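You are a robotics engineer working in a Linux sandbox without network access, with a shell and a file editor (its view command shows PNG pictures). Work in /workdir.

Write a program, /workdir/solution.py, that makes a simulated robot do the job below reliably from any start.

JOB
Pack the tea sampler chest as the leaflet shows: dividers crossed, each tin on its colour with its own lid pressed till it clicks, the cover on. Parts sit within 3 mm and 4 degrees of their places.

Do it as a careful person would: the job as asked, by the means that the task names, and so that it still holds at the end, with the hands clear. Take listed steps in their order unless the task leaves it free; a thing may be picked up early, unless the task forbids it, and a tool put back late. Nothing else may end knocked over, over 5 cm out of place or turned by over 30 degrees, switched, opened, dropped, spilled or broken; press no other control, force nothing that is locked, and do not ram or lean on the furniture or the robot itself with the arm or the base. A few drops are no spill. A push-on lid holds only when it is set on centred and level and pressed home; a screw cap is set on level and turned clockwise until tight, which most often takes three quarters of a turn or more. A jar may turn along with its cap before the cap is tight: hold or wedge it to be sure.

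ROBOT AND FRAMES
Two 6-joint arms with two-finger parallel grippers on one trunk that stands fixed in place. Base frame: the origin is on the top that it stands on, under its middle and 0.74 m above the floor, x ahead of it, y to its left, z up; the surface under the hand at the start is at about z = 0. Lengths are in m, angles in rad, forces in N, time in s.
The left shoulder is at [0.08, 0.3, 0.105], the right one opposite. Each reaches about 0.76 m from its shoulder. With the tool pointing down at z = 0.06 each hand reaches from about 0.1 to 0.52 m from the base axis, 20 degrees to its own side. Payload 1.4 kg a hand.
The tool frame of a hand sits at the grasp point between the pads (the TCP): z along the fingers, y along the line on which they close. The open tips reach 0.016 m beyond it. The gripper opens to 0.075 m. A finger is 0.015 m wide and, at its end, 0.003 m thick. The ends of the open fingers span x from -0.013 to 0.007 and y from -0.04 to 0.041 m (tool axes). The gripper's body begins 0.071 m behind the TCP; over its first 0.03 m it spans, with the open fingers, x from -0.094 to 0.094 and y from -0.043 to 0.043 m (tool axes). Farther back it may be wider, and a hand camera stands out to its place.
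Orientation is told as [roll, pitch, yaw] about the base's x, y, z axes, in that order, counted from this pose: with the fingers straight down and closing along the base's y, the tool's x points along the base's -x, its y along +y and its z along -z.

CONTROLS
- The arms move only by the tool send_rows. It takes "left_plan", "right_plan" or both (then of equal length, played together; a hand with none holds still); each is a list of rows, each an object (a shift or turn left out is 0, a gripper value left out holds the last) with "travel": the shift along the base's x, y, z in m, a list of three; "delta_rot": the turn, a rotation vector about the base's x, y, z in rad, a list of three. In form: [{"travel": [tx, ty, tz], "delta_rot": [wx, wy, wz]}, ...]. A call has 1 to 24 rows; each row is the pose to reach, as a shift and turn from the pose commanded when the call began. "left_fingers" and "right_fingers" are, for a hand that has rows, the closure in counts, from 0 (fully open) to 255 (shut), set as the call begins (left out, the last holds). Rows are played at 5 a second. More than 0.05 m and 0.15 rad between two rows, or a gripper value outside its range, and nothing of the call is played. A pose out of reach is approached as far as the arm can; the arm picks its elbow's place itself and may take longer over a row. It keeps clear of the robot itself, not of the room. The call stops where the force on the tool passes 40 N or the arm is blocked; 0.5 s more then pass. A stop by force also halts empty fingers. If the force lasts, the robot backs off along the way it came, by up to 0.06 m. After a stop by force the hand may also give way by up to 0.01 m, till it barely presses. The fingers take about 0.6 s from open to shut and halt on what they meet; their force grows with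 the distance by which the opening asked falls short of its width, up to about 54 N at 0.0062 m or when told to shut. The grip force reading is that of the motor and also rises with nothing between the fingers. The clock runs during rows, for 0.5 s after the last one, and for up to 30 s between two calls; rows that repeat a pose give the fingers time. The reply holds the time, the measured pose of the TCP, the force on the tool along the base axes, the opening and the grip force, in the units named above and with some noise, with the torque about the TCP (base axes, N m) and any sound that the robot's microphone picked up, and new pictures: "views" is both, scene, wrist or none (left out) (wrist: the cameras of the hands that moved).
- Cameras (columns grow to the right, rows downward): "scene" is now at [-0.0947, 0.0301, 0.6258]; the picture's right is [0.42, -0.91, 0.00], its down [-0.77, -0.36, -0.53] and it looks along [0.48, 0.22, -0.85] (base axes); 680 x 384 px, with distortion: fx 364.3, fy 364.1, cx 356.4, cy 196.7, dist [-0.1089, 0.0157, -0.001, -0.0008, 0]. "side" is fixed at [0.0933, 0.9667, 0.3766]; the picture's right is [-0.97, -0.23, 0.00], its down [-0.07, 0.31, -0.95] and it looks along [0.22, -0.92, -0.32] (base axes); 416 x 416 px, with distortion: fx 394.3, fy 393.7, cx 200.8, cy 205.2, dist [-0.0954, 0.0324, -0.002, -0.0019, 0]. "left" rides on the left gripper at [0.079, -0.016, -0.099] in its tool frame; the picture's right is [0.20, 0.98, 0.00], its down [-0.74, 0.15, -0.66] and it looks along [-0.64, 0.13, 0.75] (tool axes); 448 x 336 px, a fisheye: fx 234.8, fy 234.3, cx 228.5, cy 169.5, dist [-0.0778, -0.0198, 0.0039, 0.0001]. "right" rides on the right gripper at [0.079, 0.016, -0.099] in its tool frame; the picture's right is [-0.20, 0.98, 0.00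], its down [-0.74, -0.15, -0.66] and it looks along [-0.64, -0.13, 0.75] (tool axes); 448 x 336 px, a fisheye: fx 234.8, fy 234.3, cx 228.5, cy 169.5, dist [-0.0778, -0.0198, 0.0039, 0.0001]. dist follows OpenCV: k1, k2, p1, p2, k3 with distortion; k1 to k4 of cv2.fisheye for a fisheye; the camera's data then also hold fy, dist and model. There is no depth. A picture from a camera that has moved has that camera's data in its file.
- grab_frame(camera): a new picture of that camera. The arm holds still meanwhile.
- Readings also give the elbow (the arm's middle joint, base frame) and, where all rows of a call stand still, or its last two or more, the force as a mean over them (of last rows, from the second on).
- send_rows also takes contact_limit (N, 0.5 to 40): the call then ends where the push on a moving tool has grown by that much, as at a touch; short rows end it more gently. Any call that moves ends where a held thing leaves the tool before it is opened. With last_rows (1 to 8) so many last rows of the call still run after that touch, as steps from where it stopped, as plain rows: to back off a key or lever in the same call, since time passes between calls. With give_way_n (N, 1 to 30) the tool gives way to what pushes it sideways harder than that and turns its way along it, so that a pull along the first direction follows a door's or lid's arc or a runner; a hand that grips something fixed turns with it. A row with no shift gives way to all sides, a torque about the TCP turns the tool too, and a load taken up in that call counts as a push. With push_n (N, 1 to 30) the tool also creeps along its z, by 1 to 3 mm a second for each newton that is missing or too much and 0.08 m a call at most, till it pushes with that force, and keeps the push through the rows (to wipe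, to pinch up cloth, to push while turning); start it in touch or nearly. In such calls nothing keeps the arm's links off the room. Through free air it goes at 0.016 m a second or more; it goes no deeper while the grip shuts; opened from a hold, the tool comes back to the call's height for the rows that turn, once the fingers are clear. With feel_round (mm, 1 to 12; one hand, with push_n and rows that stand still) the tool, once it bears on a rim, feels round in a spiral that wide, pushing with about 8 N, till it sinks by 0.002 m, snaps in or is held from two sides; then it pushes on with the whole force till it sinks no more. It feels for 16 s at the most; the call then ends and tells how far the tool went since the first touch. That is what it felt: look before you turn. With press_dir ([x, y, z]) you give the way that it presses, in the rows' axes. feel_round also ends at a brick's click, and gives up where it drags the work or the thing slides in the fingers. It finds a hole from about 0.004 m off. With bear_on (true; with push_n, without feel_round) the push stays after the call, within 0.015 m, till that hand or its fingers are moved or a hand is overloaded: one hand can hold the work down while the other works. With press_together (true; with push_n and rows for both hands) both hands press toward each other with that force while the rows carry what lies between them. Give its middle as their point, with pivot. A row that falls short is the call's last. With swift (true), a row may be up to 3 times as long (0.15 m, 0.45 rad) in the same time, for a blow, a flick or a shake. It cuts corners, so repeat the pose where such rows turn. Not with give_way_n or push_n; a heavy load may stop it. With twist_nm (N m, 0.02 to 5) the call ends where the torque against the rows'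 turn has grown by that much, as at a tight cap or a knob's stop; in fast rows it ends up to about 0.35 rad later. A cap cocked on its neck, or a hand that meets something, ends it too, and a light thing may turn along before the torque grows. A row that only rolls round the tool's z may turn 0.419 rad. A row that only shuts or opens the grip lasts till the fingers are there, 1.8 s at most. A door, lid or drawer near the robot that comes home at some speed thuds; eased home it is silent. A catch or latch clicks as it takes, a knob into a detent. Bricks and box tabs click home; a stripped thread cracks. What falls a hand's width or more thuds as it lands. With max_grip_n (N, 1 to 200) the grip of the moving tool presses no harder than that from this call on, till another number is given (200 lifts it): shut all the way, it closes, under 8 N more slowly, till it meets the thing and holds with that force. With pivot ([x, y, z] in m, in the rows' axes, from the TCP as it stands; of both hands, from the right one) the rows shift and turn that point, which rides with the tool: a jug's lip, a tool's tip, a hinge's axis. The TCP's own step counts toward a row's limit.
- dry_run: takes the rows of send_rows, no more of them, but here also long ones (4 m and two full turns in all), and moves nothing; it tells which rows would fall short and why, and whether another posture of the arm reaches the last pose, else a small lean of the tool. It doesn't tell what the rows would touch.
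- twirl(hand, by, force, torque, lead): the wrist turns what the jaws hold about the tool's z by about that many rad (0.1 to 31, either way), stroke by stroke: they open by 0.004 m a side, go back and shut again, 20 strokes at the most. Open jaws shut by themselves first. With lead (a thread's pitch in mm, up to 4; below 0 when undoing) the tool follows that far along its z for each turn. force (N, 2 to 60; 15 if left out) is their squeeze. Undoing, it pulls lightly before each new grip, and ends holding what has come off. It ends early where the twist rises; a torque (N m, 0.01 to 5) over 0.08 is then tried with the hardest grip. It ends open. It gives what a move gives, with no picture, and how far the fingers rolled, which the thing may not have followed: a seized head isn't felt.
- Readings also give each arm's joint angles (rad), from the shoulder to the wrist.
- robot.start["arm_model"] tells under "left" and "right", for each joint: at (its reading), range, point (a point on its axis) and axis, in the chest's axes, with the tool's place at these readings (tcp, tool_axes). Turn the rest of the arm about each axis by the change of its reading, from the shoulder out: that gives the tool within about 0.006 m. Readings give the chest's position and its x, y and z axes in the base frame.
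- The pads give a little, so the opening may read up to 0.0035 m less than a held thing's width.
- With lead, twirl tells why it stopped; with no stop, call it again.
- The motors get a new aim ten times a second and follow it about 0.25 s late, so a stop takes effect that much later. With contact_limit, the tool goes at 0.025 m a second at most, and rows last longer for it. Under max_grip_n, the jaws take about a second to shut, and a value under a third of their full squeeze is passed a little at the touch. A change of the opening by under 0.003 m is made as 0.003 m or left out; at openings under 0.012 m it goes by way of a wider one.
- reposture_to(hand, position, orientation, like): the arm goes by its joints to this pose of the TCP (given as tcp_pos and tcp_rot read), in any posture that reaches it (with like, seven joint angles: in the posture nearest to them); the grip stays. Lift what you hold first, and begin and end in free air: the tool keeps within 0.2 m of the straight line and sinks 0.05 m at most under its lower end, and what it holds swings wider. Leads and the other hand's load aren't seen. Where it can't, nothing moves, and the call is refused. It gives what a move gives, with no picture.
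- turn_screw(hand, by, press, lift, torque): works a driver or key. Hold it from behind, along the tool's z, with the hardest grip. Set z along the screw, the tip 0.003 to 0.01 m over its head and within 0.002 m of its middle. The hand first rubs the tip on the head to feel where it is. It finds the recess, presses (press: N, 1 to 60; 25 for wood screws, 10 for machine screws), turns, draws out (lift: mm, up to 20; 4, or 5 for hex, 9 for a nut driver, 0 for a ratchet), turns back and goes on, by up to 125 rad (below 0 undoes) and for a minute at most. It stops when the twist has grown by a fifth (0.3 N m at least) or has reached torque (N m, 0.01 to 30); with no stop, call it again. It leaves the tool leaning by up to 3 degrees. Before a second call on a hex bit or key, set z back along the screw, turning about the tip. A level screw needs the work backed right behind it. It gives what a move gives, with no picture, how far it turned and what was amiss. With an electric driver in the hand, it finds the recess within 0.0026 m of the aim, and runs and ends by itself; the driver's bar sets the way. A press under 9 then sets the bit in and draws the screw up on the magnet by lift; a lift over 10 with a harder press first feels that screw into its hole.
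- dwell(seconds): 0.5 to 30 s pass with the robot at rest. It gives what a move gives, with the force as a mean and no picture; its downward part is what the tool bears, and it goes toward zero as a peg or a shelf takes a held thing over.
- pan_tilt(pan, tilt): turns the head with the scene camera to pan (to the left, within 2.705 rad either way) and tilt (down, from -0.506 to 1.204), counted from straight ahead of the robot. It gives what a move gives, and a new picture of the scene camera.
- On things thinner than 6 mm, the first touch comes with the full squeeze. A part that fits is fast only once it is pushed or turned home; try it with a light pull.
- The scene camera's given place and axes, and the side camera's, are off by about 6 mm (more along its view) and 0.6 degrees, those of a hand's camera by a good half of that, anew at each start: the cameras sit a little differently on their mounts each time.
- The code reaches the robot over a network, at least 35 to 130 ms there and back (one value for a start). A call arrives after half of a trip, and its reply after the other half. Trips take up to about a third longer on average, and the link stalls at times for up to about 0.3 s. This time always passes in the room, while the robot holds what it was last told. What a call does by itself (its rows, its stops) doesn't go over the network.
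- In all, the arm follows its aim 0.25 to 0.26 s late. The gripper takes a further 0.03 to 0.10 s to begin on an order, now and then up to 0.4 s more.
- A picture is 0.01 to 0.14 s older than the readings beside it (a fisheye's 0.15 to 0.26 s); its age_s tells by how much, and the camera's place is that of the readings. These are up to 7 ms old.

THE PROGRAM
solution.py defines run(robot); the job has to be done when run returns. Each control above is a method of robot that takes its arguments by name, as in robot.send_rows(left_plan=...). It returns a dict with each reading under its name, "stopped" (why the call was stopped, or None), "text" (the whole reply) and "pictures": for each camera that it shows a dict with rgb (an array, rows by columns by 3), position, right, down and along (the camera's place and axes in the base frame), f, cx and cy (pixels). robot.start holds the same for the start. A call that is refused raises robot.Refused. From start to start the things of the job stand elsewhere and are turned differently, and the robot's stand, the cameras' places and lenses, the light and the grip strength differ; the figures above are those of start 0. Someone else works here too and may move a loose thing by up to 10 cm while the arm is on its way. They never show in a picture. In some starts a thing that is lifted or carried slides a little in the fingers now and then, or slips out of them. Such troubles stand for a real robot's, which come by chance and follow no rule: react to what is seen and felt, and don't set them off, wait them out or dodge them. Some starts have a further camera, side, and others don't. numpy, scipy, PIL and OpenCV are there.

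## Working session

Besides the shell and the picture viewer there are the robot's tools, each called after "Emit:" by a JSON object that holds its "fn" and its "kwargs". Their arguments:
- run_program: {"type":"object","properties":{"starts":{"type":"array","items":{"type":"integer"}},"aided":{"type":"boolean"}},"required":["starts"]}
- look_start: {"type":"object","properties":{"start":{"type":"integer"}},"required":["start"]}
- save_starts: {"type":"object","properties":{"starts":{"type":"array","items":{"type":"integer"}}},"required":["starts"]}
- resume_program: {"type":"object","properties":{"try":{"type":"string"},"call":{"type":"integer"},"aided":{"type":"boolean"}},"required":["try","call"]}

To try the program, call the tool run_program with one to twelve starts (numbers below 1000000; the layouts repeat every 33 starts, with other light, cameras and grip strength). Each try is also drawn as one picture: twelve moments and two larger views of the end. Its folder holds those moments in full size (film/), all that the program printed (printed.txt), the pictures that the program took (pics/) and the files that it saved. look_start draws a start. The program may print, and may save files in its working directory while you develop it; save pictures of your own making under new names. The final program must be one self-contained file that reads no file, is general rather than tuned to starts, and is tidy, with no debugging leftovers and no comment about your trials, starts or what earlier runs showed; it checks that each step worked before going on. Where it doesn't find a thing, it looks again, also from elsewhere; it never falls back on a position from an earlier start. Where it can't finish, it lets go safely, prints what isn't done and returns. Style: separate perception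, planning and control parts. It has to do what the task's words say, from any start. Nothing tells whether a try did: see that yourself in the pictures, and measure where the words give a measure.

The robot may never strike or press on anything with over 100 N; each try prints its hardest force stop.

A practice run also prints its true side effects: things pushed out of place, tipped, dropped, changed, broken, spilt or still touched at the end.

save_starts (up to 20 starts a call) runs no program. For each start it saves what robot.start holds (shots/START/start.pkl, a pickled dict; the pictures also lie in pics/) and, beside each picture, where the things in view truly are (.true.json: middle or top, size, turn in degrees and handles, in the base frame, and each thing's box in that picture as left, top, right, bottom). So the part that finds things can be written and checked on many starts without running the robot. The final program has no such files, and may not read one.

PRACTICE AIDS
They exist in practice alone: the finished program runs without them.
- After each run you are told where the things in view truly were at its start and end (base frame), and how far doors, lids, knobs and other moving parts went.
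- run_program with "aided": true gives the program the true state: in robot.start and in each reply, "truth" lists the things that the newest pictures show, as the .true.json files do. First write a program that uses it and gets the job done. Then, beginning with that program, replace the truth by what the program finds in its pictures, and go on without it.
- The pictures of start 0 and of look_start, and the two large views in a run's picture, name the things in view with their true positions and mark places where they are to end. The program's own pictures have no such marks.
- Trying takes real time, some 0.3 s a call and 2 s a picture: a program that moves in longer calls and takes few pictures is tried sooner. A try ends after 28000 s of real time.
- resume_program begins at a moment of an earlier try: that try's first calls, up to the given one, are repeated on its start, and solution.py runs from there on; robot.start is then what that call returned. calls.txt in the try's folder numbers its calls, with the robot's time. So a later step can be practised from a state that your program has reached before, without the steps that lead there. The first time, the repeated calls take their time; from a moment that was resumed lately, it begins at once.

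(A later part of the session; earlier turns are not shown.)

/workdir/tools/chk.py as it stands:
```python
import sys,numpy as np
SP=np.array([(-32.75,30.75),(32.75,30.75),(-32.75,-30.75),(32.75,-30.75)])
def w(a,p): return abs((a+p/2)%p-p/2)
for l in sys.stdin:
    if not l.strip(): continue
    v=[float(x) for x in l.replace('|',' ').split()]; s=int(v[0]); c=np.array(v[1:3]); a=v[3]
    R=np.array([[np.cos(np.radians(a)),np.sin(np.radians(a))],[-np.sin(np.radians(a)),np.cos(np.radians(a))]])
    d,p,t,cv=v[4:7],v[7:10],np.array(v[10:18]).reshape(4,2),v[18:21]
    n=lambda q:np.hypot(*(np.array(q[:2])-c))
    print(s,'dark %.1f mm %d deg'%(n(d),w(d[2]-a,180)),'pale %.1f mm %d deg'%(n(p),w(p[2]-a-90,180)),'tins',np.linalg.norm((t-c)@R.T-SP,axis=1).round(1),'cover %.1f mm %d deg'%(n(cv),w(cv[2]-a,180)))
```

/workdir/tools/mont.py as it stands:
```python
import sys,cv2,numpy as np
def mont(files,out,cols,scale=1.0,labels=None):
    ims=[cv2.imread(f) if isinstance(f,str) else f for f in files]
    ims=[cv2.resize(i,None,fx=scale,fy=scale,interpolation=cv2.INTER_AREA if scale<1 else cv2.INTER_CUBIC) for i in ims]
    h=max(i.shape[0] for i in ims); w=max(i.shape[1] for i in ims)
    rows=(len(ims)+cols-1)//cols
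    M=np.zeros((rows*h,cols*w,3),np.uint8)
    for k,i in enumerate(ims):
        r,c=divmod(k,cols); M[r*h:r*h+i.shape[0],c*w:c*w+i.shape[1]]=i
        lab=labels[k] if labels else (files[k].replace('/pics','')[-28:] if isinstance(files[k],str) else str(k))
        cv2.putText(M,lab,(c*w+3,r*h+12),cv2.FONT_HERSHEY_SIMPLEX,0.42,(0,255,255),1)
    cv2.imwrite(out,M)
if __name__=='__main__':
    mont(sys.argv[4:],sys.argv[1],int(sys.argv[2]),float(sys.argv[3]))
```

Emit:
{"fn": "run_program", "kwargs": {"starts": [139,140,141,142,143,144,145,146,147,148,149,150]}}

```text
start 139: the program ran to its end; ended at 608 s after 431 calls; force stops 0; side effects: none; picture: runs/055_start139/film.png
truly, at the start (base frame, m): sampler chest middle [0.328, 0.217, 0.021], turned -6.0 degrees; dark divider middle [0.159, 0.408, 0.025], turned -104.0 degrees; pale divider middle [0.209, 0.395, 0.025], turned -104.0 degrees; red tea tin middle [0.538, -0.073, 0.029], turned -53.0 degrees; yellow tea tin middle [0.136, 0.217, 0.029], turned 36.0 degrees; green tea tin middle [0.384, -0.165, 0.029], turned 143.0 degrees; blue tea tin middle [0.273, -0.235, 0.029], turned 41.0 degrees; chest cover middle [0.339, 0.422, 0.035], turned -79.0 degrees; red tin lid middle [0.123, 0.084, 0.008], turned -123.0 degrees; yellow tin lid middle [0.126, -0.038, 0.008], turned 150.0 degrees; green tin lid middle [0.254, -0.091, 0.008], turned -89.0 degrees; blue tin lid middle [0.41, 0.006, 0.008], turned 63.0 degrees; leaflet middle [0.562, 0.283, 0.133], turned -87.0 degrees; divider block middle [0.184, 0.401, 0.01], turned -104.0 degrees
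truly, at the end (base frame, m): sampler chest middle [0.328, 0.217, 0.021], turned -6.0 degrees; dark divider middle [0.328, 0.217, 0.025], turned 174.0 degrees; pale divider middle [0.328, 0.217, 0.025], turned 84.0 degrees; red tea tin middle [0.298, 0.252, 0.037], turned -31.0 degrees; yellow tea tin middle [0.365, 0.244, 0.037], turned 44.0 degrees; green tea tin middle [0.292, 0.19, 0.037], turned -137.0 degrees; blue tea tin middle [0.357, 0.182, 0.037], turned 124.0 degrees; chest cover middle [0.327, 0.218, 0.065], turned 173.0 degrees; red tin lid middle [0.298, 0.252, 0.063], turned -10.0 degrees; yellow tin lid middle [0.365, 0.244, 0.063], turned -97.0 degrees; green tin lid middle [0.292, 0.19, 0.063], turned -80.0 degrees; blue tin lid middle [0.357, 0.182, 0.063], turned 56.0 degrees; divider block middle [0.179, 0.402, 0.01], turned -104.0 degrees
The green tin: stopped in row 7 (right hand): the held thing left the tool; the commanded pose is now the measured one.

start 140: the program ran to its end; ended at 562 s after 394 calls; force stops 0; side effects: none; picture: runs/055_start140/film.png
truly, at the start (base frame, m): sampler chest middle [0.317, 0.211, 0.021], turned -89.0 degrees; dark divider middle [0.229, 0.446, 0.025], turned -91.0 degrees; pale divider middle [0.281, 0.445, 0.025], turned -91.0 degrees; red tea tin middle [0.048, -0.102, 0.029], turned -59.0 degrees; yellow tea tin middle [0.236, 0.031, 0.029], turned -7.0 degrees; green tea tin middle [0.154, 0.315, 0.029], turned 64.0 degrees; blue tea tin middle [0.34, -0.273, 0.029], turned -21.0 degrees; chest cover middle [0.401, 0.44, 0.035], turned 100.0 degrees; red tin lid middle [0.445, -0.153, 0.008], turned 119.0 degrees; yellow tin lid middle [0.259, -0.086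, 0.008], turned -106.0 degrees; green tin lid middle [0.346, 0.012, 0.008], turned 175.0 degrees; blue tin lid middle [0.458, 0.258, 0.008], turned 102.0 degrees; divider block middle [0.255, 0.445, 0.01], turned -91.0 degrees; leaflet middle [0.627, 0.248, 0.133], turned -89.0 degrees
truly, at the end (base frame, m): sampler chest middle [0.318, 0.211, 0.021], turned -89.0 degrees; dark divider middle [0.317, 0.211, 0.025], turned 91.0 degrees; pale divider middle [0.317, 0.211, 0.025], turned -178.0 degrees; red tea tin middle [0.348, 0.243, 0.037], turned -43.0 degrees; yellow tea tin middle [0.348, 0.179, 0.037], turned -21.0 degrees; green tea tin middle [0.286, 0.243, 0.037], turned 20.0 degrees; blue tea tin middle [0.287, 0.176, 0.037], turned 25.0 degrees; chest cover middle [0.317, 0.211, 0.065], turned 90.0 degrees; red tin lid middle [0.348, 0.243, 0.063], turned 122.0 degrees; yellow tin lid middle [0.348, 0.179, 0.063], turned -90.0 degrees; green tin lid middle [0.286, 0.243, 0.063], turned -110.0 degrees; blue tin lid middle [0.287, 0.176, 0.063], turned 72.0 degrees; divider block middle [0.251, 0.445, 0.01], turned -90.0 degrees

start 141: the program ran to its end; ended at 608 s after 429 calls; force stops 0; side effects: none; picture: runs/055_start141/film.png
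truly, at the start (base frame, m): sampler chest middle [0.221, 0.033, 0.021], turned 164.0 degrees; dark divider middle [0.214, 0.253, 0.025], turned -114.0 degrees; pale divider middle [0.262, 0.231, 0.025], turned -114.0 degrees; red tea tin middle [0.197, -0.136, 0.029], turned 55.0 degrees; yellow tea tin middle [0.439, -0.109, 0.029], turned -59.0 degrees; green tea tin middle [0.231, -0.371, 0.029], turned -25.0 degrees; blue tea tin middle [0.399, 0.084, 0.029], turned 133.0 degrees; chest cover middle [0.388, 0.242, 0.035], turned 88.0 degrees; red tin lid middle [0.304, -0.175, 0.008], turned 56.0 degrees; yellow tin lid middle [0.569, -0.169, 0.008], turned -131.0 degrees; green tin lid middle [0.173, -0.274, 0.008], turned -86.0 degrees; blue tin lid middle [0.474, -0.22, 0.008], turned -24.0 degrees; divider block middle [0.238, 0.242, 0.01], turned -114.0 degrees; leaflet middle [0.627, 0.145, 0.133], turned -87.0 degrees
truly, at the end (base frame, m): sampler chest middle [0.221, 0.033, 0.021], turned 164.0 degrees; dark divider middle [0.221, 0.033, 0.025], turned 164.0 degrees; pale divider middle [0.222, 0.033, 0.025], turned -106.0 degrees; red tea tin middle [0.244, -0.007, 0.037], turned 69.0 degrees; yellow tea tin middle [0.182, 0.013, 0.037], turned -81.0 degrees; green tea tin middle [0.261, 0.053, 0.037], turned 79.0 degrees; blue tea tin middle [0.198, 0.071, 0.037], turned 103.0 degrees; chest cover middle [0.221, 0.032, 0.065], turned -16.0 degrees; red tin lid middle [0.244, -0.007, 0.063], turned 54.0 degrees; yellow tin lid middle [0.182, 0.013, 0.063], turned -26.0 degrees; green tin lid middle [0.261, 0.053, 0.063], turned -27.0 degrees; blue tin lid middle [0.198, 0.071, 0.063], turned 83.0 degrees; divider block middle [0.238, 0.242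, 0.01], turned -115.0 degrees
The yellow tin: stopped in row 9 (right hand): the held thing left the tool; the commanded pose is now the measured one.
The yellow tin: stopped in row 8 (right hand): the held thing left the tool; the commanded pose is now the measured one.

start 142: the program ran to its end; ended at 510 s after 383 calls; force stops 0; side effects: none; picture: runs/055_start142/film.png
truly, at the start (base frame, m): sampler chest middle [0.292, 0.25, 0.021], turned 130.0 degrees; dark divider middle [0.17, 0.466, 0.025], turned -92.0 degrees; pale divider middle [0.222, 0.464, 0.025], turned -92.0 degrees; red tea tin middle [0.322, 0.009, 0.029], turned -96.0 degrees; yellow tea tin middle [0.274, 0.094, 0.029], turned 64.0 degrees; green tea tin middle [0.361, -0.119, 0.029], turned -64.0 degrees; blue tea tin middle [0.205, -0.09, 0.029], turned 1.0 degrees; chest cover middle [0.386, 0.471, 0.035], turned -95.0 degrees; red tin lid middle [0.452, 0.106, 0.008], turned 5.0 degrees; yellow tin lid middle [0.245, -0.218, 0.008], turned -47.0 degrees; green tin lid middle [0.137, 0.141, 0.008], turned -99.0 degrees; blue tin lid middle [0.437, 0.023, 0.008], turned -100.0 degrees; leaflet middle [0.595, 0.367, 0.133], turned -92.0 degrees; divider block middle [0.196, 0.465, 0.01], turned -92.0 degrees
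truly, at the end (base frame, m): sampler chest middle [0.292, 0.25, 0.021], turned 130.0 degrees; dark divider middle [0.291, 0.25, 0.025], turned 130.0 degrees; pale divider middle [0.292, 0.25, 0.025], turned -140.0 degrees; red tea tin middle [0.289, 0.205, 0.037], turned -86.0 degrees; yellow tea tin middle [0.247, 0.256, 0.037], turned 73.0 degrees; green tea tin middle [0.336, 0.244, 0.037], turned 6.0 degrees; blue tea tin middle [0.295, 0.295, 0.037], turned 70.0 degrees; chest cover middle [0.291, 0.25, 0.065], turned -50.0 degrees; red tin lid middle [0.289, 0.205, 0.063], turned 29.0 degrees; yellow tin lid middle [0.247, 0.256, 0.063], turned -23.0 degrees; green tin lid middle [0.336, 0.244, 0.063], turned -74.0 degrees; blue tin lid middle [0.295, 0.295, 0.063], turned -76.0 degrees; divider block middle [0.193, 0.464, 0.01], turned -92.0 degrees

start 143: the program ran to its end; ended at 578 s after 417 calls; force stops 0; side effects: none; picture: runs/055_start143/film.png
truly, at the start (base frame, m): sampler chest middle [0.349, 0.141, 0.021], turned -69.0 degrees; dark divider middle [0.23, 0.351, 0.025], turned -98.0 degrees; pale divider middle [0.281, 0.343, 0.025], turned -98.0 degrees; red tea tin middle [0.29, -0.121, 0.029], turned -139.0 degrees; yellow tea tin middle [0.147, 0.19, 0.029], turned -150.0 degrees; green tea tin middle [0.183, -0.258, 0.029], turned -138.0 degrees; blue tea tin middle [0.158, -0.009, 0.029], turned 155.0 degrees; chest cover middle [0.388, 0.392, 0.035], turned -90.0 degrees; red tin lid middle [0.481, -0.154, 0.008], turned -14.0 degrees; yellow tin lid middle [0.348, -0.24, 0.008], turned 75.0 degrees; green tin lid middle [0.371, -0.028, 0.008], turned 50.0 degrees; blue tin lid middle [0.154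, 0.083, 0.008], turned -166.0 degrees; divider block middle [0.255, 0.347, 0.01], turned -98.0 degrees; leaflet middle [0.616, 0.157, 0.133], turned -83.0 degrees
truly, at the end (base frame, m): sampler chest middle [0.349, 0.141, 0.021], turned -69.0 degrees; dark divider middle [0.349, 0.141, 0.025], turned 112.0 degrees; pale divider middle [0.349, 0.141, 0.025], turned -158.0 degrees; red tea tin middle [0.366, 0.183, 0.037], turned -71.0 degrees; yellow tea tin middle [0.389, 0.122, 0.037], turned 171.0 degrees; green tea tin middle [0.309, 0.16, 0.037], turned 3.0 degrees; blue tea tin middle [0.332, 0.1, 0.037], turned -139.0 degrees; chest cover middle [0.348, 0.142, 0.065], turned -69.0 degrees; red tin lid middle [0.366, 0.183, 0.063], turned 37.0 degrees; yellow tin lid middle [0.389, 0.122, 0.063], turned 126.0 degrees; green tin lid middle [0.309, 0.16, 0.063], turned 72.0 degrees; blue tin lid middle [0.332, 0.1, 0.063], turned -130.0 degrees; divider block middle [0.251, 0.347, 0.01], turned -98.0 degrees

start 144: the program ran to its end; ended at 521 s after 376 calls; force stops 0; side effects: none; picture: runs/055_start144/film.png
truly, at the start (base frame, m): sampler chest middle [0.198, 0.055, 0.021], turned 120.0 degrees; dark divider middle [0.218, 0.256, 0.025], turned -107.0 degrees; pale divider middle [0.268, 0.241, 0.025], turned -107.0 degrees; red tea tin middle [0.459, -0.036, 0.029], turned 70.0 degrees; yellow tea tin middle [0.386, 0.137, 0.029], turned -90.0 degrees; green tea tin middle [0.462, -0.158, 0.029], turned -21.0 degrees; blue tea tin middle [0.358, -0.049, 0.029], turned 34.0 degrees; chest cover middle [0.417, 0.279, 0.035], turned -85.0 degrees; red tin lid middle [0.249, -0.339, 0.008], turned 175.0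 degrees; yellow tin lid middle [0.442, -0.334, 0.008], turned -68.0 degrees; green tin lid middle [0.238, -0.219, 0.008], turned 39.0 degrees; blue tin lid middle [0.226, -0.106, 0.008], turned 52.0 degrees; divider block middle [0.243, 0.249, 0.01], turned -107.0 degrees; leaflet middle [0.628, 0.154, 0.133], turned -93.0 degrees
truly, at the end (base frame, m): sampler chest middle [0.198, 0.055, 0.021], turned 120.0 degrees; dark divider middle [0.198, 0.054, 0.025], turned 120.0 degrees; pale divider middle [0.198, 0.055, 0.025], turned 30.0 degrees; red tea tin middle [0.187, 0.011, 0.037], turned 84.0 degrees; yellow tea tin middle [0.155, 0.068, 0.037], turned -136.0 degrees; green tea tin middle [0.24, 0.041, 0.037], turned 8.0 degrees; blue tea tin middle [0.208, 0.098, 0.037], turned 64.0 degrees; chest cover middle [0.198, 0.055, 0.065], turned -60.0 degrees; red tin lid middle [0.187, 0.011, 0.063], turned -65.0 degrees; yellow tin lid middle [0.155, 0.068, 0.063], turned 7.0 degrees; green tin lid middle [0.24, 0.041, 0.063], turned 116.0 degrees; blue tin lid middle [0.208, 0.098, 0.063], turned 82.0 degrees; divider block middle [0.238, 0.25, 0.01], turned -106.0 degrees

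start 145: the program ran to its end; ended at 571 s after 416 calls; force stops 0; side effects: none; picture: runs/055_start145/film.png
truly, at the start (base frame, m): sampler chest middle [0.339, 0.162, 0.021], turned -86.0 degrees; dark divider middle [0.22, 0.35, 0.025], turned -96.0 degrees; pale divider middle [0.271, 0.344, 0.025], turned -96.0 degrees; red tea tin middle [0.066, -0.11, 0.029], turned -148.0 degrees; yellow tea tin middle [0.286, -0.033, 0.029], turned -24.0 degrees; green tea tin middle [0.186, 0.172, 0.029], turned -121.0 degrees; blue tea tin middle [0.457, -0.12, 0.029], turned -12.0 degrees; chest cover middle [0.401, 0.362, 0.035], turned -100.0 degrees; red tin lid middle [0.177, 0.075, 0.008], turned 163.0 degrees; yellow tin lid middle [0.275, -0.155, 0.008], turned 170.0 degrees; green tin lid middle [0.259, -0.252, 0.008], turned -65.0 degrees; blue tin lid middle [0.451, -0.012, 0.008], turned -89.0 degrees; divider block middle [0.246, 0.347, 0.01], turned -96.0 degrees; leaflet middle [0.612, 0.227, 0.133], turned -90.0 degrees
truly, at the end (base frame, m): sampler chest middle [0.34, 0.162, 0.021], turned -86.0 degrees; dark divider middle [0.34, 0.163, 0.025], turned 94.0 degrees; pale divider middle [0.34, 0.162, 0.025], turned -175.0 degrees; red tea tin middle [0.367, 0.197, 0.037], turned -54.0 degrees; yellow tea tin middle [0.374, 0.132, 0.037], turned -35.0 degrees; green tea tin middle [0.307, 0.193, 0.037], turned -37.0 degrees; blue tea tin middle [0.31, 0.127, 0.037], turned 7.0 degrees; chest cover middle [0.338, 0.163, 0.065], turned -86.0 degrees; red tin lid middle [0.367, 0.197, 0.063], turned -178.0 degrees; yellow tin lid middle [0.374, 0.132, 0.063], turned -166.0 degrees; green tin lid middle [0.307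, 0.193, 0.063], turned -1.0 degrees; blue tin lid middle [0.31, 0.127, 0.063], turned -84.0 degrees; divider block middle [0.241, 0.347, 0.01], turned -96.0 degrees
The green tin: stopped in row 5 (left hand): the held thing left the tool; the commanded pose is now the measured one.
The green lid: the right arm cannot get down to it.

start 146: the program ran to its end; ended at 694 s after 473 calls; force stops 0; side effects: none; picture: runs/055_start146/film.png
truly, at the start (base frame, m): sampler chest middle [0.38, 0.172, 0.021], turned 85.0 degrees; dark divider middle [0.167, 0.364, 0.025], turned -89.0 degrees; pale divider middle [0.219, 0.365, 0.025], turned -89.0 degrees; red tea tin middle [0.342, -0.081, 0.029], turned -152.0 degrees; yellow tea tin middle [0.254, -0.187, 0.029], turned 131.0 degrees; green tea tin middle [0.144, -0.072, 0.029], turned -87.0 degrees; blue tea tin middle [0.19, 0.034, 0.029], turned 154.0 degrees; chest cover middle [0.406, 0.391, 0.035], turned -100.0 degrees; red tin lid middle [0.159, 0.154, 0.008], turned -107.0 degrees; yellow tin lid middle [0.136, -0.185, 0.008], turned -140.0 degrees; green tin lid middle [0.502, -0.165, 0.008], turned 118.0 degrees; blue tin lid middle [0.456, -0.053, 0.008], turned 66.0 degrees; divider block middle [0.193, 0.365, 0.01], turned -89.0 degrees; leaflet middle [0.631, 0.109, 0.133], turned -93.0 degrees
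truly, at the end (base frame, m): sampler chest middle [0.38, 0.172, 0.021], turned 85.0 degrees; dark divider middle [0.379, 0.173, 0.025], turned 85.0 degrees; pale divider middle [0.38, 0.173, 0.025], turned 176.0 degrees; red tea tin middle [0.347, 0.142, 0.037], turned -111.0 degrees; yellow tea tin middle [0.353, 0.208, 0.037], turned 172.0 degrees; green tea tin middle [0.408, 0.136, 0.037], turned -86.0 degrees; blue tea tin middle [0.413, 0.202, 0.037], turned -106.0 degrees; chest cover middle [0.379, 0.172, 0.065], turned -95.0 degrees; red tin lid middle [0.347, 0.142, 0.063], turned -126.0 degrees; yellow tin lid middle [0.353, 0.208, 0.063], turned -84.0 degrees; green tin lid middle [0.408, 0.136, 0.063], turned 144.0 degrees; blue tin lid middle [0.413, 0.202, 0.063], turned 77.0 degrees; divider block middle [0.189, 0.365, 0.01], turned -88.0 degrees
The green tin: stopped in row 7 (left hand): the held thing left the tool; the commanded pose is now the measured one.
The green tin: the right arm cannot get down to it.
The green tin: the right arm has no free way.
The green tin: the right arm cannot get down to it.

start 147: the program ran to its end; ended at 534 s after 392 calls; force stops 0; side effects: none; picture: runs/055_start147/film.png
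truly, at the start (base frame, m): sampler chest middle [0.32, 0.115, 0.021], turned 89.0 degrees; dark divider middle [0.141, 0.236, 0.025], turned -85.0 degrees; pale divider middle [0.193, 0.241, 0.025], turned -85.0 degrees; red tea tin middle [0.326, -0.051, 0.029], turned -166.0 degrees; yellow tea tin middle [0.225, -0.028, 0.029], turned -80.0 degrees; green tea tin middle [0.53, -0.168, 0.029], turned -136.0 degrees; blue tea tin middle [0.15, 0.118, 0.029], turned 170.0 degrees; chest cover middle [0.398, 0.324, 0.035], turned -94.0 degrees; red tin lid middle [0.463, 0.016, 0.008], turned -179.0 degrees; yellow tin lid middle [0.367, -0.27, 0.008], turned 39.0 degrees; green tin lid middle [0.238, -0.183, 0.008], turned 90.0 degrees; blue tin lid middle [0.27, -0.27, 0.008], turned -12.0 degrees; divider block middle [0.167, 0.239, 0.01], turned -85.0 degrees; leaflet middle [0.633, 0.112, 0.133], turned -97.0 degrees
truly, at the end (base frame, m): sampler chest middle [0.32, 0.115, 0.021], turned 89.0 degrees; dark divider middle [0.32, 0.115, 0.025], turned -91.0 degrees; pale divider middle [0.32, 0.115, 0.025], turned -1.0 degrees; red tea tin middle [0.288, 0.082, 0.037], turned -123.0 degrees; yellow tea tin middle [0.29, 0.148, 0.037], turned -96.0 degrees; green tea tin middle [0.349, 0.081, 0.037], turned -138.0 degrees; blue tea tin middle [0.351, 0.147, 0.037], turned -86.0 degrees; chest cover middle [0.32, 0.115, 0.065], turned -91.0 degrees; red tin lid middle [0.288, 0.082, 0.063], turned 149.0 degrees; yellow tin lid middle [0.29, 0.148, 0.063], turned 83.0 degrees; green tin lid middle [0.349, 0.081, 0.063], turned 103.0 degrees; blue tin lid middle [0.351, 0.147, 0.063], turned 2.0 degrees; divider block middle [0.165, 0.239, 0.01], turned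 -85.0 degrees

start 148: the program ran to its end; ended at 2300 s after 1095 calls; force stops 0; side effects: none; picture: runs/055_start148/film.png
truly, at the start (base frame, m): sampler chest middle [0.293, -0.011, 0.021], turned -173.0 degrees; dark divider middle [0.147, 0.216, 0.025], turned -94.0 degrees; pale divider middle [0.198, 0.213, 0.025], turned -94.0 degrees; red tea tin middle [0.344, -0.394, 0.029], turned 76.0 degrees; yellow tea tin middle [0.119, -0.064, 0.029], turned -118.0 degrees; green tea tin middle [0.105, 0.03, 0.029], turned 114.0 degrees; blue tea tin middle [0.549, -0.284, 0.029], turned -130.0 degrees; chest cover middle [0.355, 0.203, 0.035], turned 98.0 degrees; red tin lid middle [0.24, -0.47, 0.008], turned -55.0 degrees; yellow tin lid middle [0.345, -0.261, 0.008], turned -156.0 degrees; green tin lid middle [0.218, -0.238, 0.008], turned -42.0 degrees; blue tin lid middle [0.319, -0.151, 0.008], turned 126.0 degrees; divider block middle [0.172, 0.214, 0.01], turned -94.0 degrees; leaflet middle [0.579, -0.008, 0.133], turned -96.0 degrees
truly, at the end (base frame, m): sampler chest middle [0.293, -0.011, 0.021], turned -173.0 degrees; dark divider middle [0.292, -0.011, 0.025], turned -173.0 degrees; pale divider middle [0.293, -0.011, 0.025], turned -83.0 degrees; red tea tin middle [0.328, -0.038, 0.037], turned 113.0 degrees; yellow tea tin middle [0.264, -0.045, 0.037], turned 96.0 degrees; green tea tin middle [0.321, 0.023, 0.037], turned 122.0 degrees; blue tea tin middle [0.255, 0.015, 0.037], turned -109.0 degrees; chest cover middle [0.355, 0.203, 0.035], turned 98.0 degrees; red tin lid middle [0.2, -0.039, 0.028], turned -85.0 degrees; yellow tin lid middle [0.345, -0.261, 0.008], turned -156.0 degrees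; green tin lid middle [0.218, -0.238, 0.008], turned -42.0 degrees; blue tin lid middle [0.319, -0.151, 0.008], turned 126.0 degrees; divider block middle [0.17, 0.215, 0.01], turned -94.0 degrees
The yellow tin: stopped in row 10 (right hand): the held thing left the tool; the commanded pose is now the measured one.
Freeing the right hand: it is not in the hand.
The yellow tin: the left arm has no free way.
The red lid: stopped in row 5 (right hand): the held thing left the tool; the commanded pose is now the measured one.
The red lid: stopped in row 16 (right hand): the held thing left the tool; the commanded pose is now the measured one.
The red lid: it is not to be found.
The red lid: it is not to be found.
The red lid: it is not to be found.
The red lid: it is not to be found.
The red lid: it is not to be found.
The red lid: it is not to be found.
The red lid: it is not to be found.
The red lid: it is not to be found.
The red lid: it is not to be found.
The red lid: it is not to be found.
The red lid: it is not to be found.
Not done: the red lid.
Not done: the yellow lid.
Not done: the green lid.
Not done: the blue lid.
Not done: the cover.

start 149: the program ran to its end; ended at 595 s after 443 calls; force stops 0; side effects: none; picture: runs/055_start149/film.png
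truly, at the start (base frame, m): sampler chest middle [0.336, 0.124, 0.021], turned -68.0 degrees; dark divider middle [0.164, 0.34, 0.025], turned -66.0 degrees; pale divider middle [0.211, 0.361, 0.025], turned -66.0 degrees; red tea tin middle [0.155, 0.194, 0.029], turned -34.0 degrees; yellow tea tin middle [0.127, -0.021, 0.029], turned 94.0 degrees; green tea tin middle [0.371, -0.025, 0.029], turned -91.0 degrees; blue tea tin middle [0.443, -0.136, 0.029], turned 21.0 degrees; chest cover middle [0.393, 0.397, 0.035], turned -93.0 degrees; red tin lid middle [0.308, -0.29, 0.008], turned -174.0 degrees; yellow tin lid middle [0.336, -0.124, 0.008], turned 125.0 degrees; green tin lid middle [0.195, -0.203, 0.008], turned 0.0 degrees; blue tin lid middle [0.137, -0.108, 0.008], turned 74.0 degrees; leaflet middle [0.6, 0.232, 0.133], turned -94.0 degrees; divider block middle [0.187, 0.35, 0.01], turned -66.0 degrees
truly, at the end (base frame, m): sampler chest middle [0.336, 0.124, 0.021], turned -68.0 degrees; dark divider middle [0.336, 0.124, 0.025], turned -68.0 degrees; pale divider middle [0.336, 0.124, 0.025], turned 23.0 degrees; red tea tin middle [0.353, 0.166, 0.037], turned -56.0 degrees; yellow tea tin middle [0.378, 0.106, 0.037], turned 131.0 degrees; green tea tin middle [0.294, 0.141, 0.037], turned -60.0 degrees; blue tea tin middle [0.32, 0.082, 0.037], turned 73.0 degrees; chest cover middle [0.335, 0.125, 0.065], turned -67.0 degrees; red tin lid middle [0.353, 0.166, 0.063], turned -107.0 degrees; yellow tin lid middle [0.378, 0.106, 0.063], turned 163.0 degrees; green tin lid middle [0.294, 0.141, 0.063], turned 67.0 degrees; blue tin lid middle [0.32, 0.082, 0.063], turned 126.0 degrees; divider block middle [0.184, 0.349, 0.01],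 turned -65.0 degrees

start 150: the program ran to its end; ended at 569 s after 397 calls; force stops 0; side effects: none; picture: runs/055_start150/film.png
truly, at the start (base frame, m): sampler chest middle [0.299, 0.112, 0.021], turned -98.0 degrees; dark divider middle [0.167, 0.361, 0.025], turned -79.0 degrees; pale divider middle [0.218, 0.371, 0.025], turned -79.0 degrees; red tea tin middle [0.214, -0.045, 0.029], turned 100.0 degrees; yellow tea tin middle [0.12, 0.19, 0.029], turned 118.0 degrees; green tea tin middle [0.439, 0.134, 0.029], turned 121.0 degrees; blue tea tin middle [0.434, -0.169, 0.029], turned 117.0 degrees; chest cover middle [0.38, 0.357, 0.035], turned -94.0 degrees; red tin lid middle [0.169, -0.27, 0.008], turned 37.0 degrees; yellow tin lid middle [0.448, -0.073, 0.008], turned -126.0 degrees; green tin lid middle [0.287, -0.173, 0.008], turned -54.0 degrees; blue tin lid middle [0.338, -0.043, 0.008], turned 52.0 degrees; divider block middle [0.192, 0.366, 0.01], turned -79.0 degrees; leaflet middle [0.623, 0.052, 0.133], turned -83.0 degrees
truly, at the end (base frame, m): sampler chest middle [0.299, 0.112, 0.021], turned -98.0 degrees; dark divider middle [0.299, 0.112, 0.025], turned 81.0 degrees; pale divider middle [0.299, 0.112, 0.025], turned 172.0 degrees; red tea tin middle [0.334, 0.139, 0.037], turned 136.0 degrees; yellow tea tin middle [0.324, 0.076, 0.037], turned 48.0 degrees; green tea tin middle [0.273, 0.149, 0.037], turned 124.0 degrees; blue tea tin middle [0.264, 0.084, 0.037], turned 141.0 degrees; chest cover middle [0.299, 0.113, 0.065], turned -98.0 degrees; red tin lid middle [0.334, 0.139, 0.063], turned 79.0 degrees; yellow tin lid middle [0.324, 0.076, 0.063], turned -120.0 degrees; green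 tin lid middle [0.273, 0.149, 0.063], turned -43.0 degrees; blue tin lid middle [0.264, 0.084, 0.063], turned 44.0 degrees; divider block middle [0.19, 0.366, 0.01], turned -78.0 degrees
```

```bash
cd /workdir && python3 tools/chk.py <<'EOF'
139 328 217 -6 | 328 217 174 | 328 217 84 | 298 252 365 244 292 190 357 182 | 327 218 173
140 318 211 -89 | 317 211 91 | 317 211 -178 | 348 243 348 179 286 243 287 176 | 317 211 90
141 221 33 164 | 221 33 164 | 222 33 -106 | 244 -7 182 13 261 53 198 71 | 221 32 -16
142 292 250 130 | 291 250 130 | 292 250 -140 | 289 205 247 256 336 244 295 295 | 291 250 -50
143 349 141 -69 | 349 141 112 | 349 141 -158 | 366 183 389 122 309 160 332 100 | 348 142 -69
144 198 55 120 | 198 54 120 | 198 55 30 | 187 11 155 68 240 41 208 98 | 198 55 -60
145 340 162 -86 | 340 163 94 | 340 162 -175 | 367 197 374 132 307 193 310 127 | 338 163 -86
146 380 172 85 | 379 173 85 | 380 173 176 | 347 142 353 208 408 136 413 202 | 379 172 -95
147 320 115 89 | 320 115 -91 | 320 115 -1 | 288 82 290 148 349 81 351 147 | 320 115 -91
149 336 124 -68 | 336 124 -68 | 336 124 23 | 353 166 378 106 294 141 320 82 | 335 125 -67
150 299 112 -98 | 299 112 81 | 299 112 172 | 334 139 324 76 273 149 264 84 | 299 113 -98
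EOF
ls runs/055_start148/pics | tail -5; ls runs/055_start148/pics | wc -l; grep -n "left the tool" runs/055_start148/calls.txt | cut -c1-250; head -3 runs/055_start148/calls.txt | cut -c1-250
```

```text
139 dark 0.0 mm 0 deg pale 0.0 mm 0 deg tins [1.2 1.2 0.3 1.1] cover 1.4 mm 1 deg
140 dark 1.0 mm 0 deg pale 1.0 mm 1 deg tins [1.3 1.3 0.7 1.9] cover 1.0 mm 1 deg
141 dark 0.0 mm 0 deg pale 1.0 mm 0 deg tins [1.4 1.1 0.5 0.6] cover 1.0 mm 0 deg
142 dark 1.0 mm 0 deg pale 0.0 mm 0 deg tins [0.5 0.8 0.9 0.5] cover 1.0 mm 0 deg
143 dark 0.0 mm 1 deg pale 0.0 mm 1 deg tins [0.4 0.7 0.7 0.6] cover 1.4 mm 0 deg
144 dark 1.0 mm 0 deg pale 0.0 mm 0 deg tins [0.8 0.  1.4 0.8] cover 0.0 mm 0 deg
145 dark 1.0 mm 0 deg pale 0.0 mm 1 deg tins [1.4 1.2 0.5 1.6] cover 2.2 mm 0 deg
146 dark 1.4 mm 0 deg pale 1.0 mm 1 deg tins [0.5 1.  0.7 0.5] cover 1.0 mm 0 deg
147 dark 0.0 mm 0 deg pale 0.0 mm 0 deg tins [1.  0.3 1.4 0.4] cover 0.0 mm 0 deg
149 dark 0.0 mm 0 deg pale 0.0 mm 1 deg tins [0.8 1.5 2.2 0.3] cover 1.4 mm 1 deg
150 dark 0.0 mm 1 deg pale 0.0 mm 0 deg tins [1.2 1.1 0.3 0.2] cover 1.0 mm 0 deg
992_right.png
996_scene.json
996_scene.png
997_left.json
997_left.png
764
1 3.4 s dry_run
2 8.1 s send_rows
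3 8.2 s dry_run
```

View /workdir/runs/055_start148/film.png

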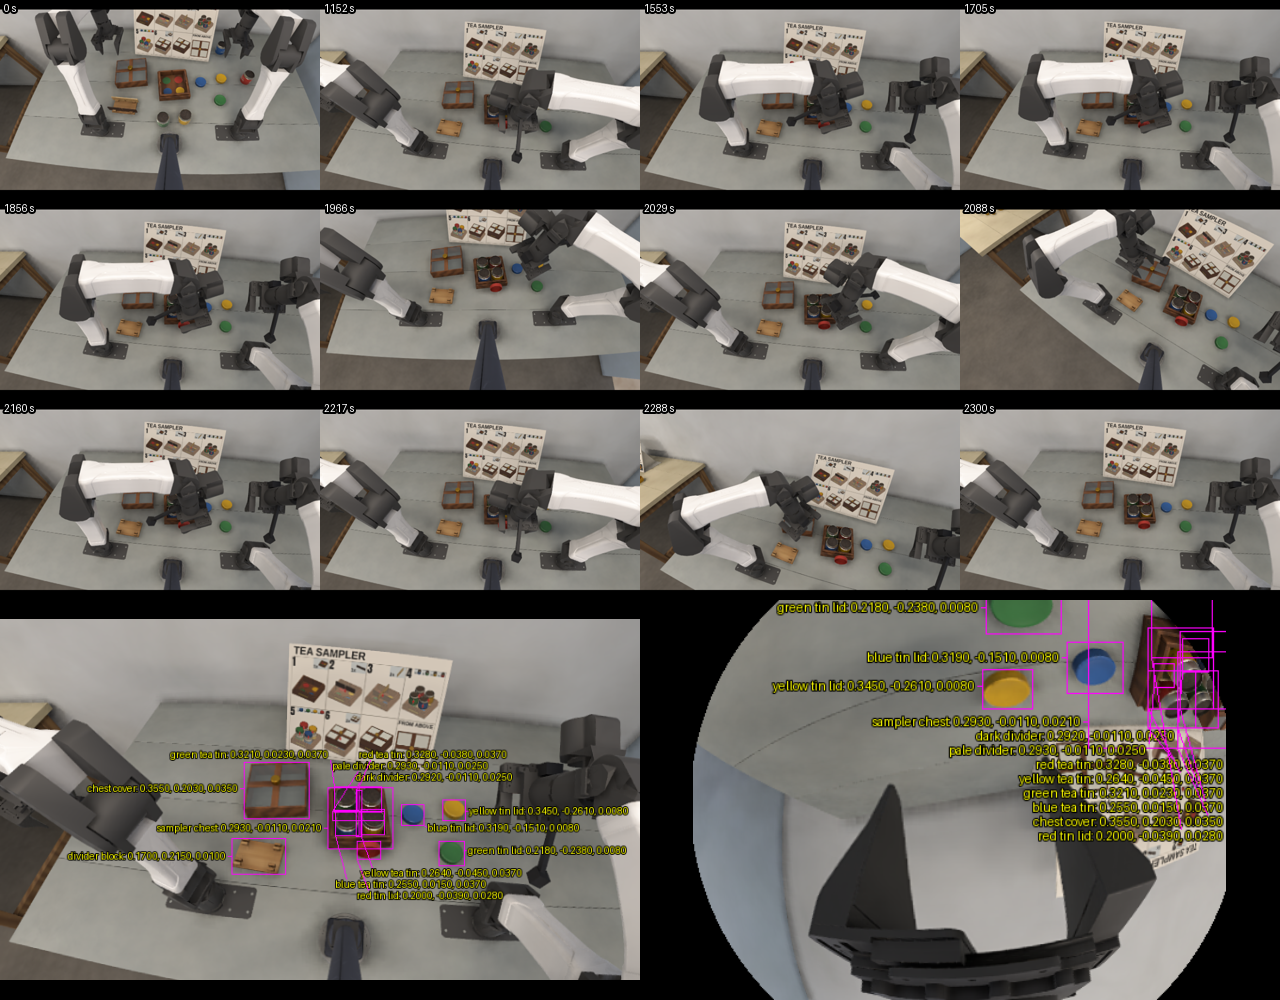

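```bash
cd /workdir && awk '{t=$2; if (t-p>15) print $0, t-p; p=t}' runs/055_start148/calls.txt | head -40; ls runs/055_start148/pics/*.png | sed 's/.*pics.//' | sort -n | sed -n '80,150p' | tr '\n' ' '
```

```text
135 249.0 s dry_run 19.6
300 536.0 s dry_run 27.1
324 601.5 s dry_run 28.1
228_scene.png 231_right.png 233_right.png 237_right.png 241_right.png 248_left.png 248_scene.png 251_left.png 253_left.png 256_left.png 259_left.png 259_scene.png 262_left.png 263_left.png 269_left.png 273_left.png 280_right.png 280_scene.png 283_right.png 285_right.png 290_right.png 293_right.png 293_scene.png 296_right.png 299_right.png 303_right.png 307_right.png 312_right.png 312_scene.png 315_right.png 317_right.png 320_right.png 325_scene.png 328_right.png 328_scene.png 332_right.png 332_scene.png 335_right.png 337_right.png 340_right.png 344_right.png 344_scene.png 347_right.png 349_right.png 353_right.png 357_right.png 357_scene.png 360_right.png 362_right.png 365_right.png 370_scene.png 371_right.png 375_scene.png 376_left.png 382_scene.png 383_right.png 386_scene.png 387_right.png 393_scene.png 394_left.png 401_scene.png 402_right.png 405_scene.png 406_right.png 412_scene.png 413_left.png 419_scene.png 420_right.png 424_scene.png 425_right.png 431_scene.png 
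```

```bash
cd /workdir/runs/055_start148/pics && python3 ../../../tools/mont.py /workdir/tmp/m.png 4 0.7 312_right.png 320_right.png 328_right.png 332_right.png 337_right.png 340_right.png 344_right.png 349_right.png 353_right.png 357_right.png 362_right.png 365_right.png 371_right.png 376_left.png 383_right.png 387_right.png; sed -n '318,372p' ../calls.txt | cut -c1-150 | grep -v "dry_run" | awk '{printf "%s | ", $0}'
```

```text
318 567.7 s send_rows | 319 568.5 s send_rows | 320 569.5 s send_rows | 321 570.9 s send_rows | 322 572.6 s send_rows | 323 573.4 s send_rows | 325 605.8 s send_rows | 326 606.6 s send_rows | 328 608.3 s send_rows | 329 609.1 s send_rows | 330 610.9 s send_rows | 331 611.7 s send_rows | 332 613.6 s send_rows | 333 615.1 s send_rows | 334 615.9 s send_rows | 336 620.3 s send_rows | 338 625.7 s send_rows | 339 626.8 s pan_tilt | 340 628.1 s send_rows | 342 634.0 s send_rows | 343 636.4 s send_rows | 344 637.5 s pan_tilt | 345 638.7 s send_rows | 347 644.9 s send_rows | 348 647.3 s send_rows | 350 651.3 s send_rows | 351 652.4 s pan_tilt | 352 653.7 s send_rows | 354 658.0 s send_rows | 355 659.1 s pan_tilt | 356 660.4 s send_rows | 358 666.2 s send_rows | 360 671.9 s send_rows | 361 675.3 s send_rows | 362 676.4 s pan_tilt | 363 677.7 s send_rows | 365 683.6 s send_rows | 366 686.9 s send_rows | 368 692.5 s send_rows | 369 693.5 s send_rows | 370 694.6 s pan_tilt | 371 695.8 s send_rows | 
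```

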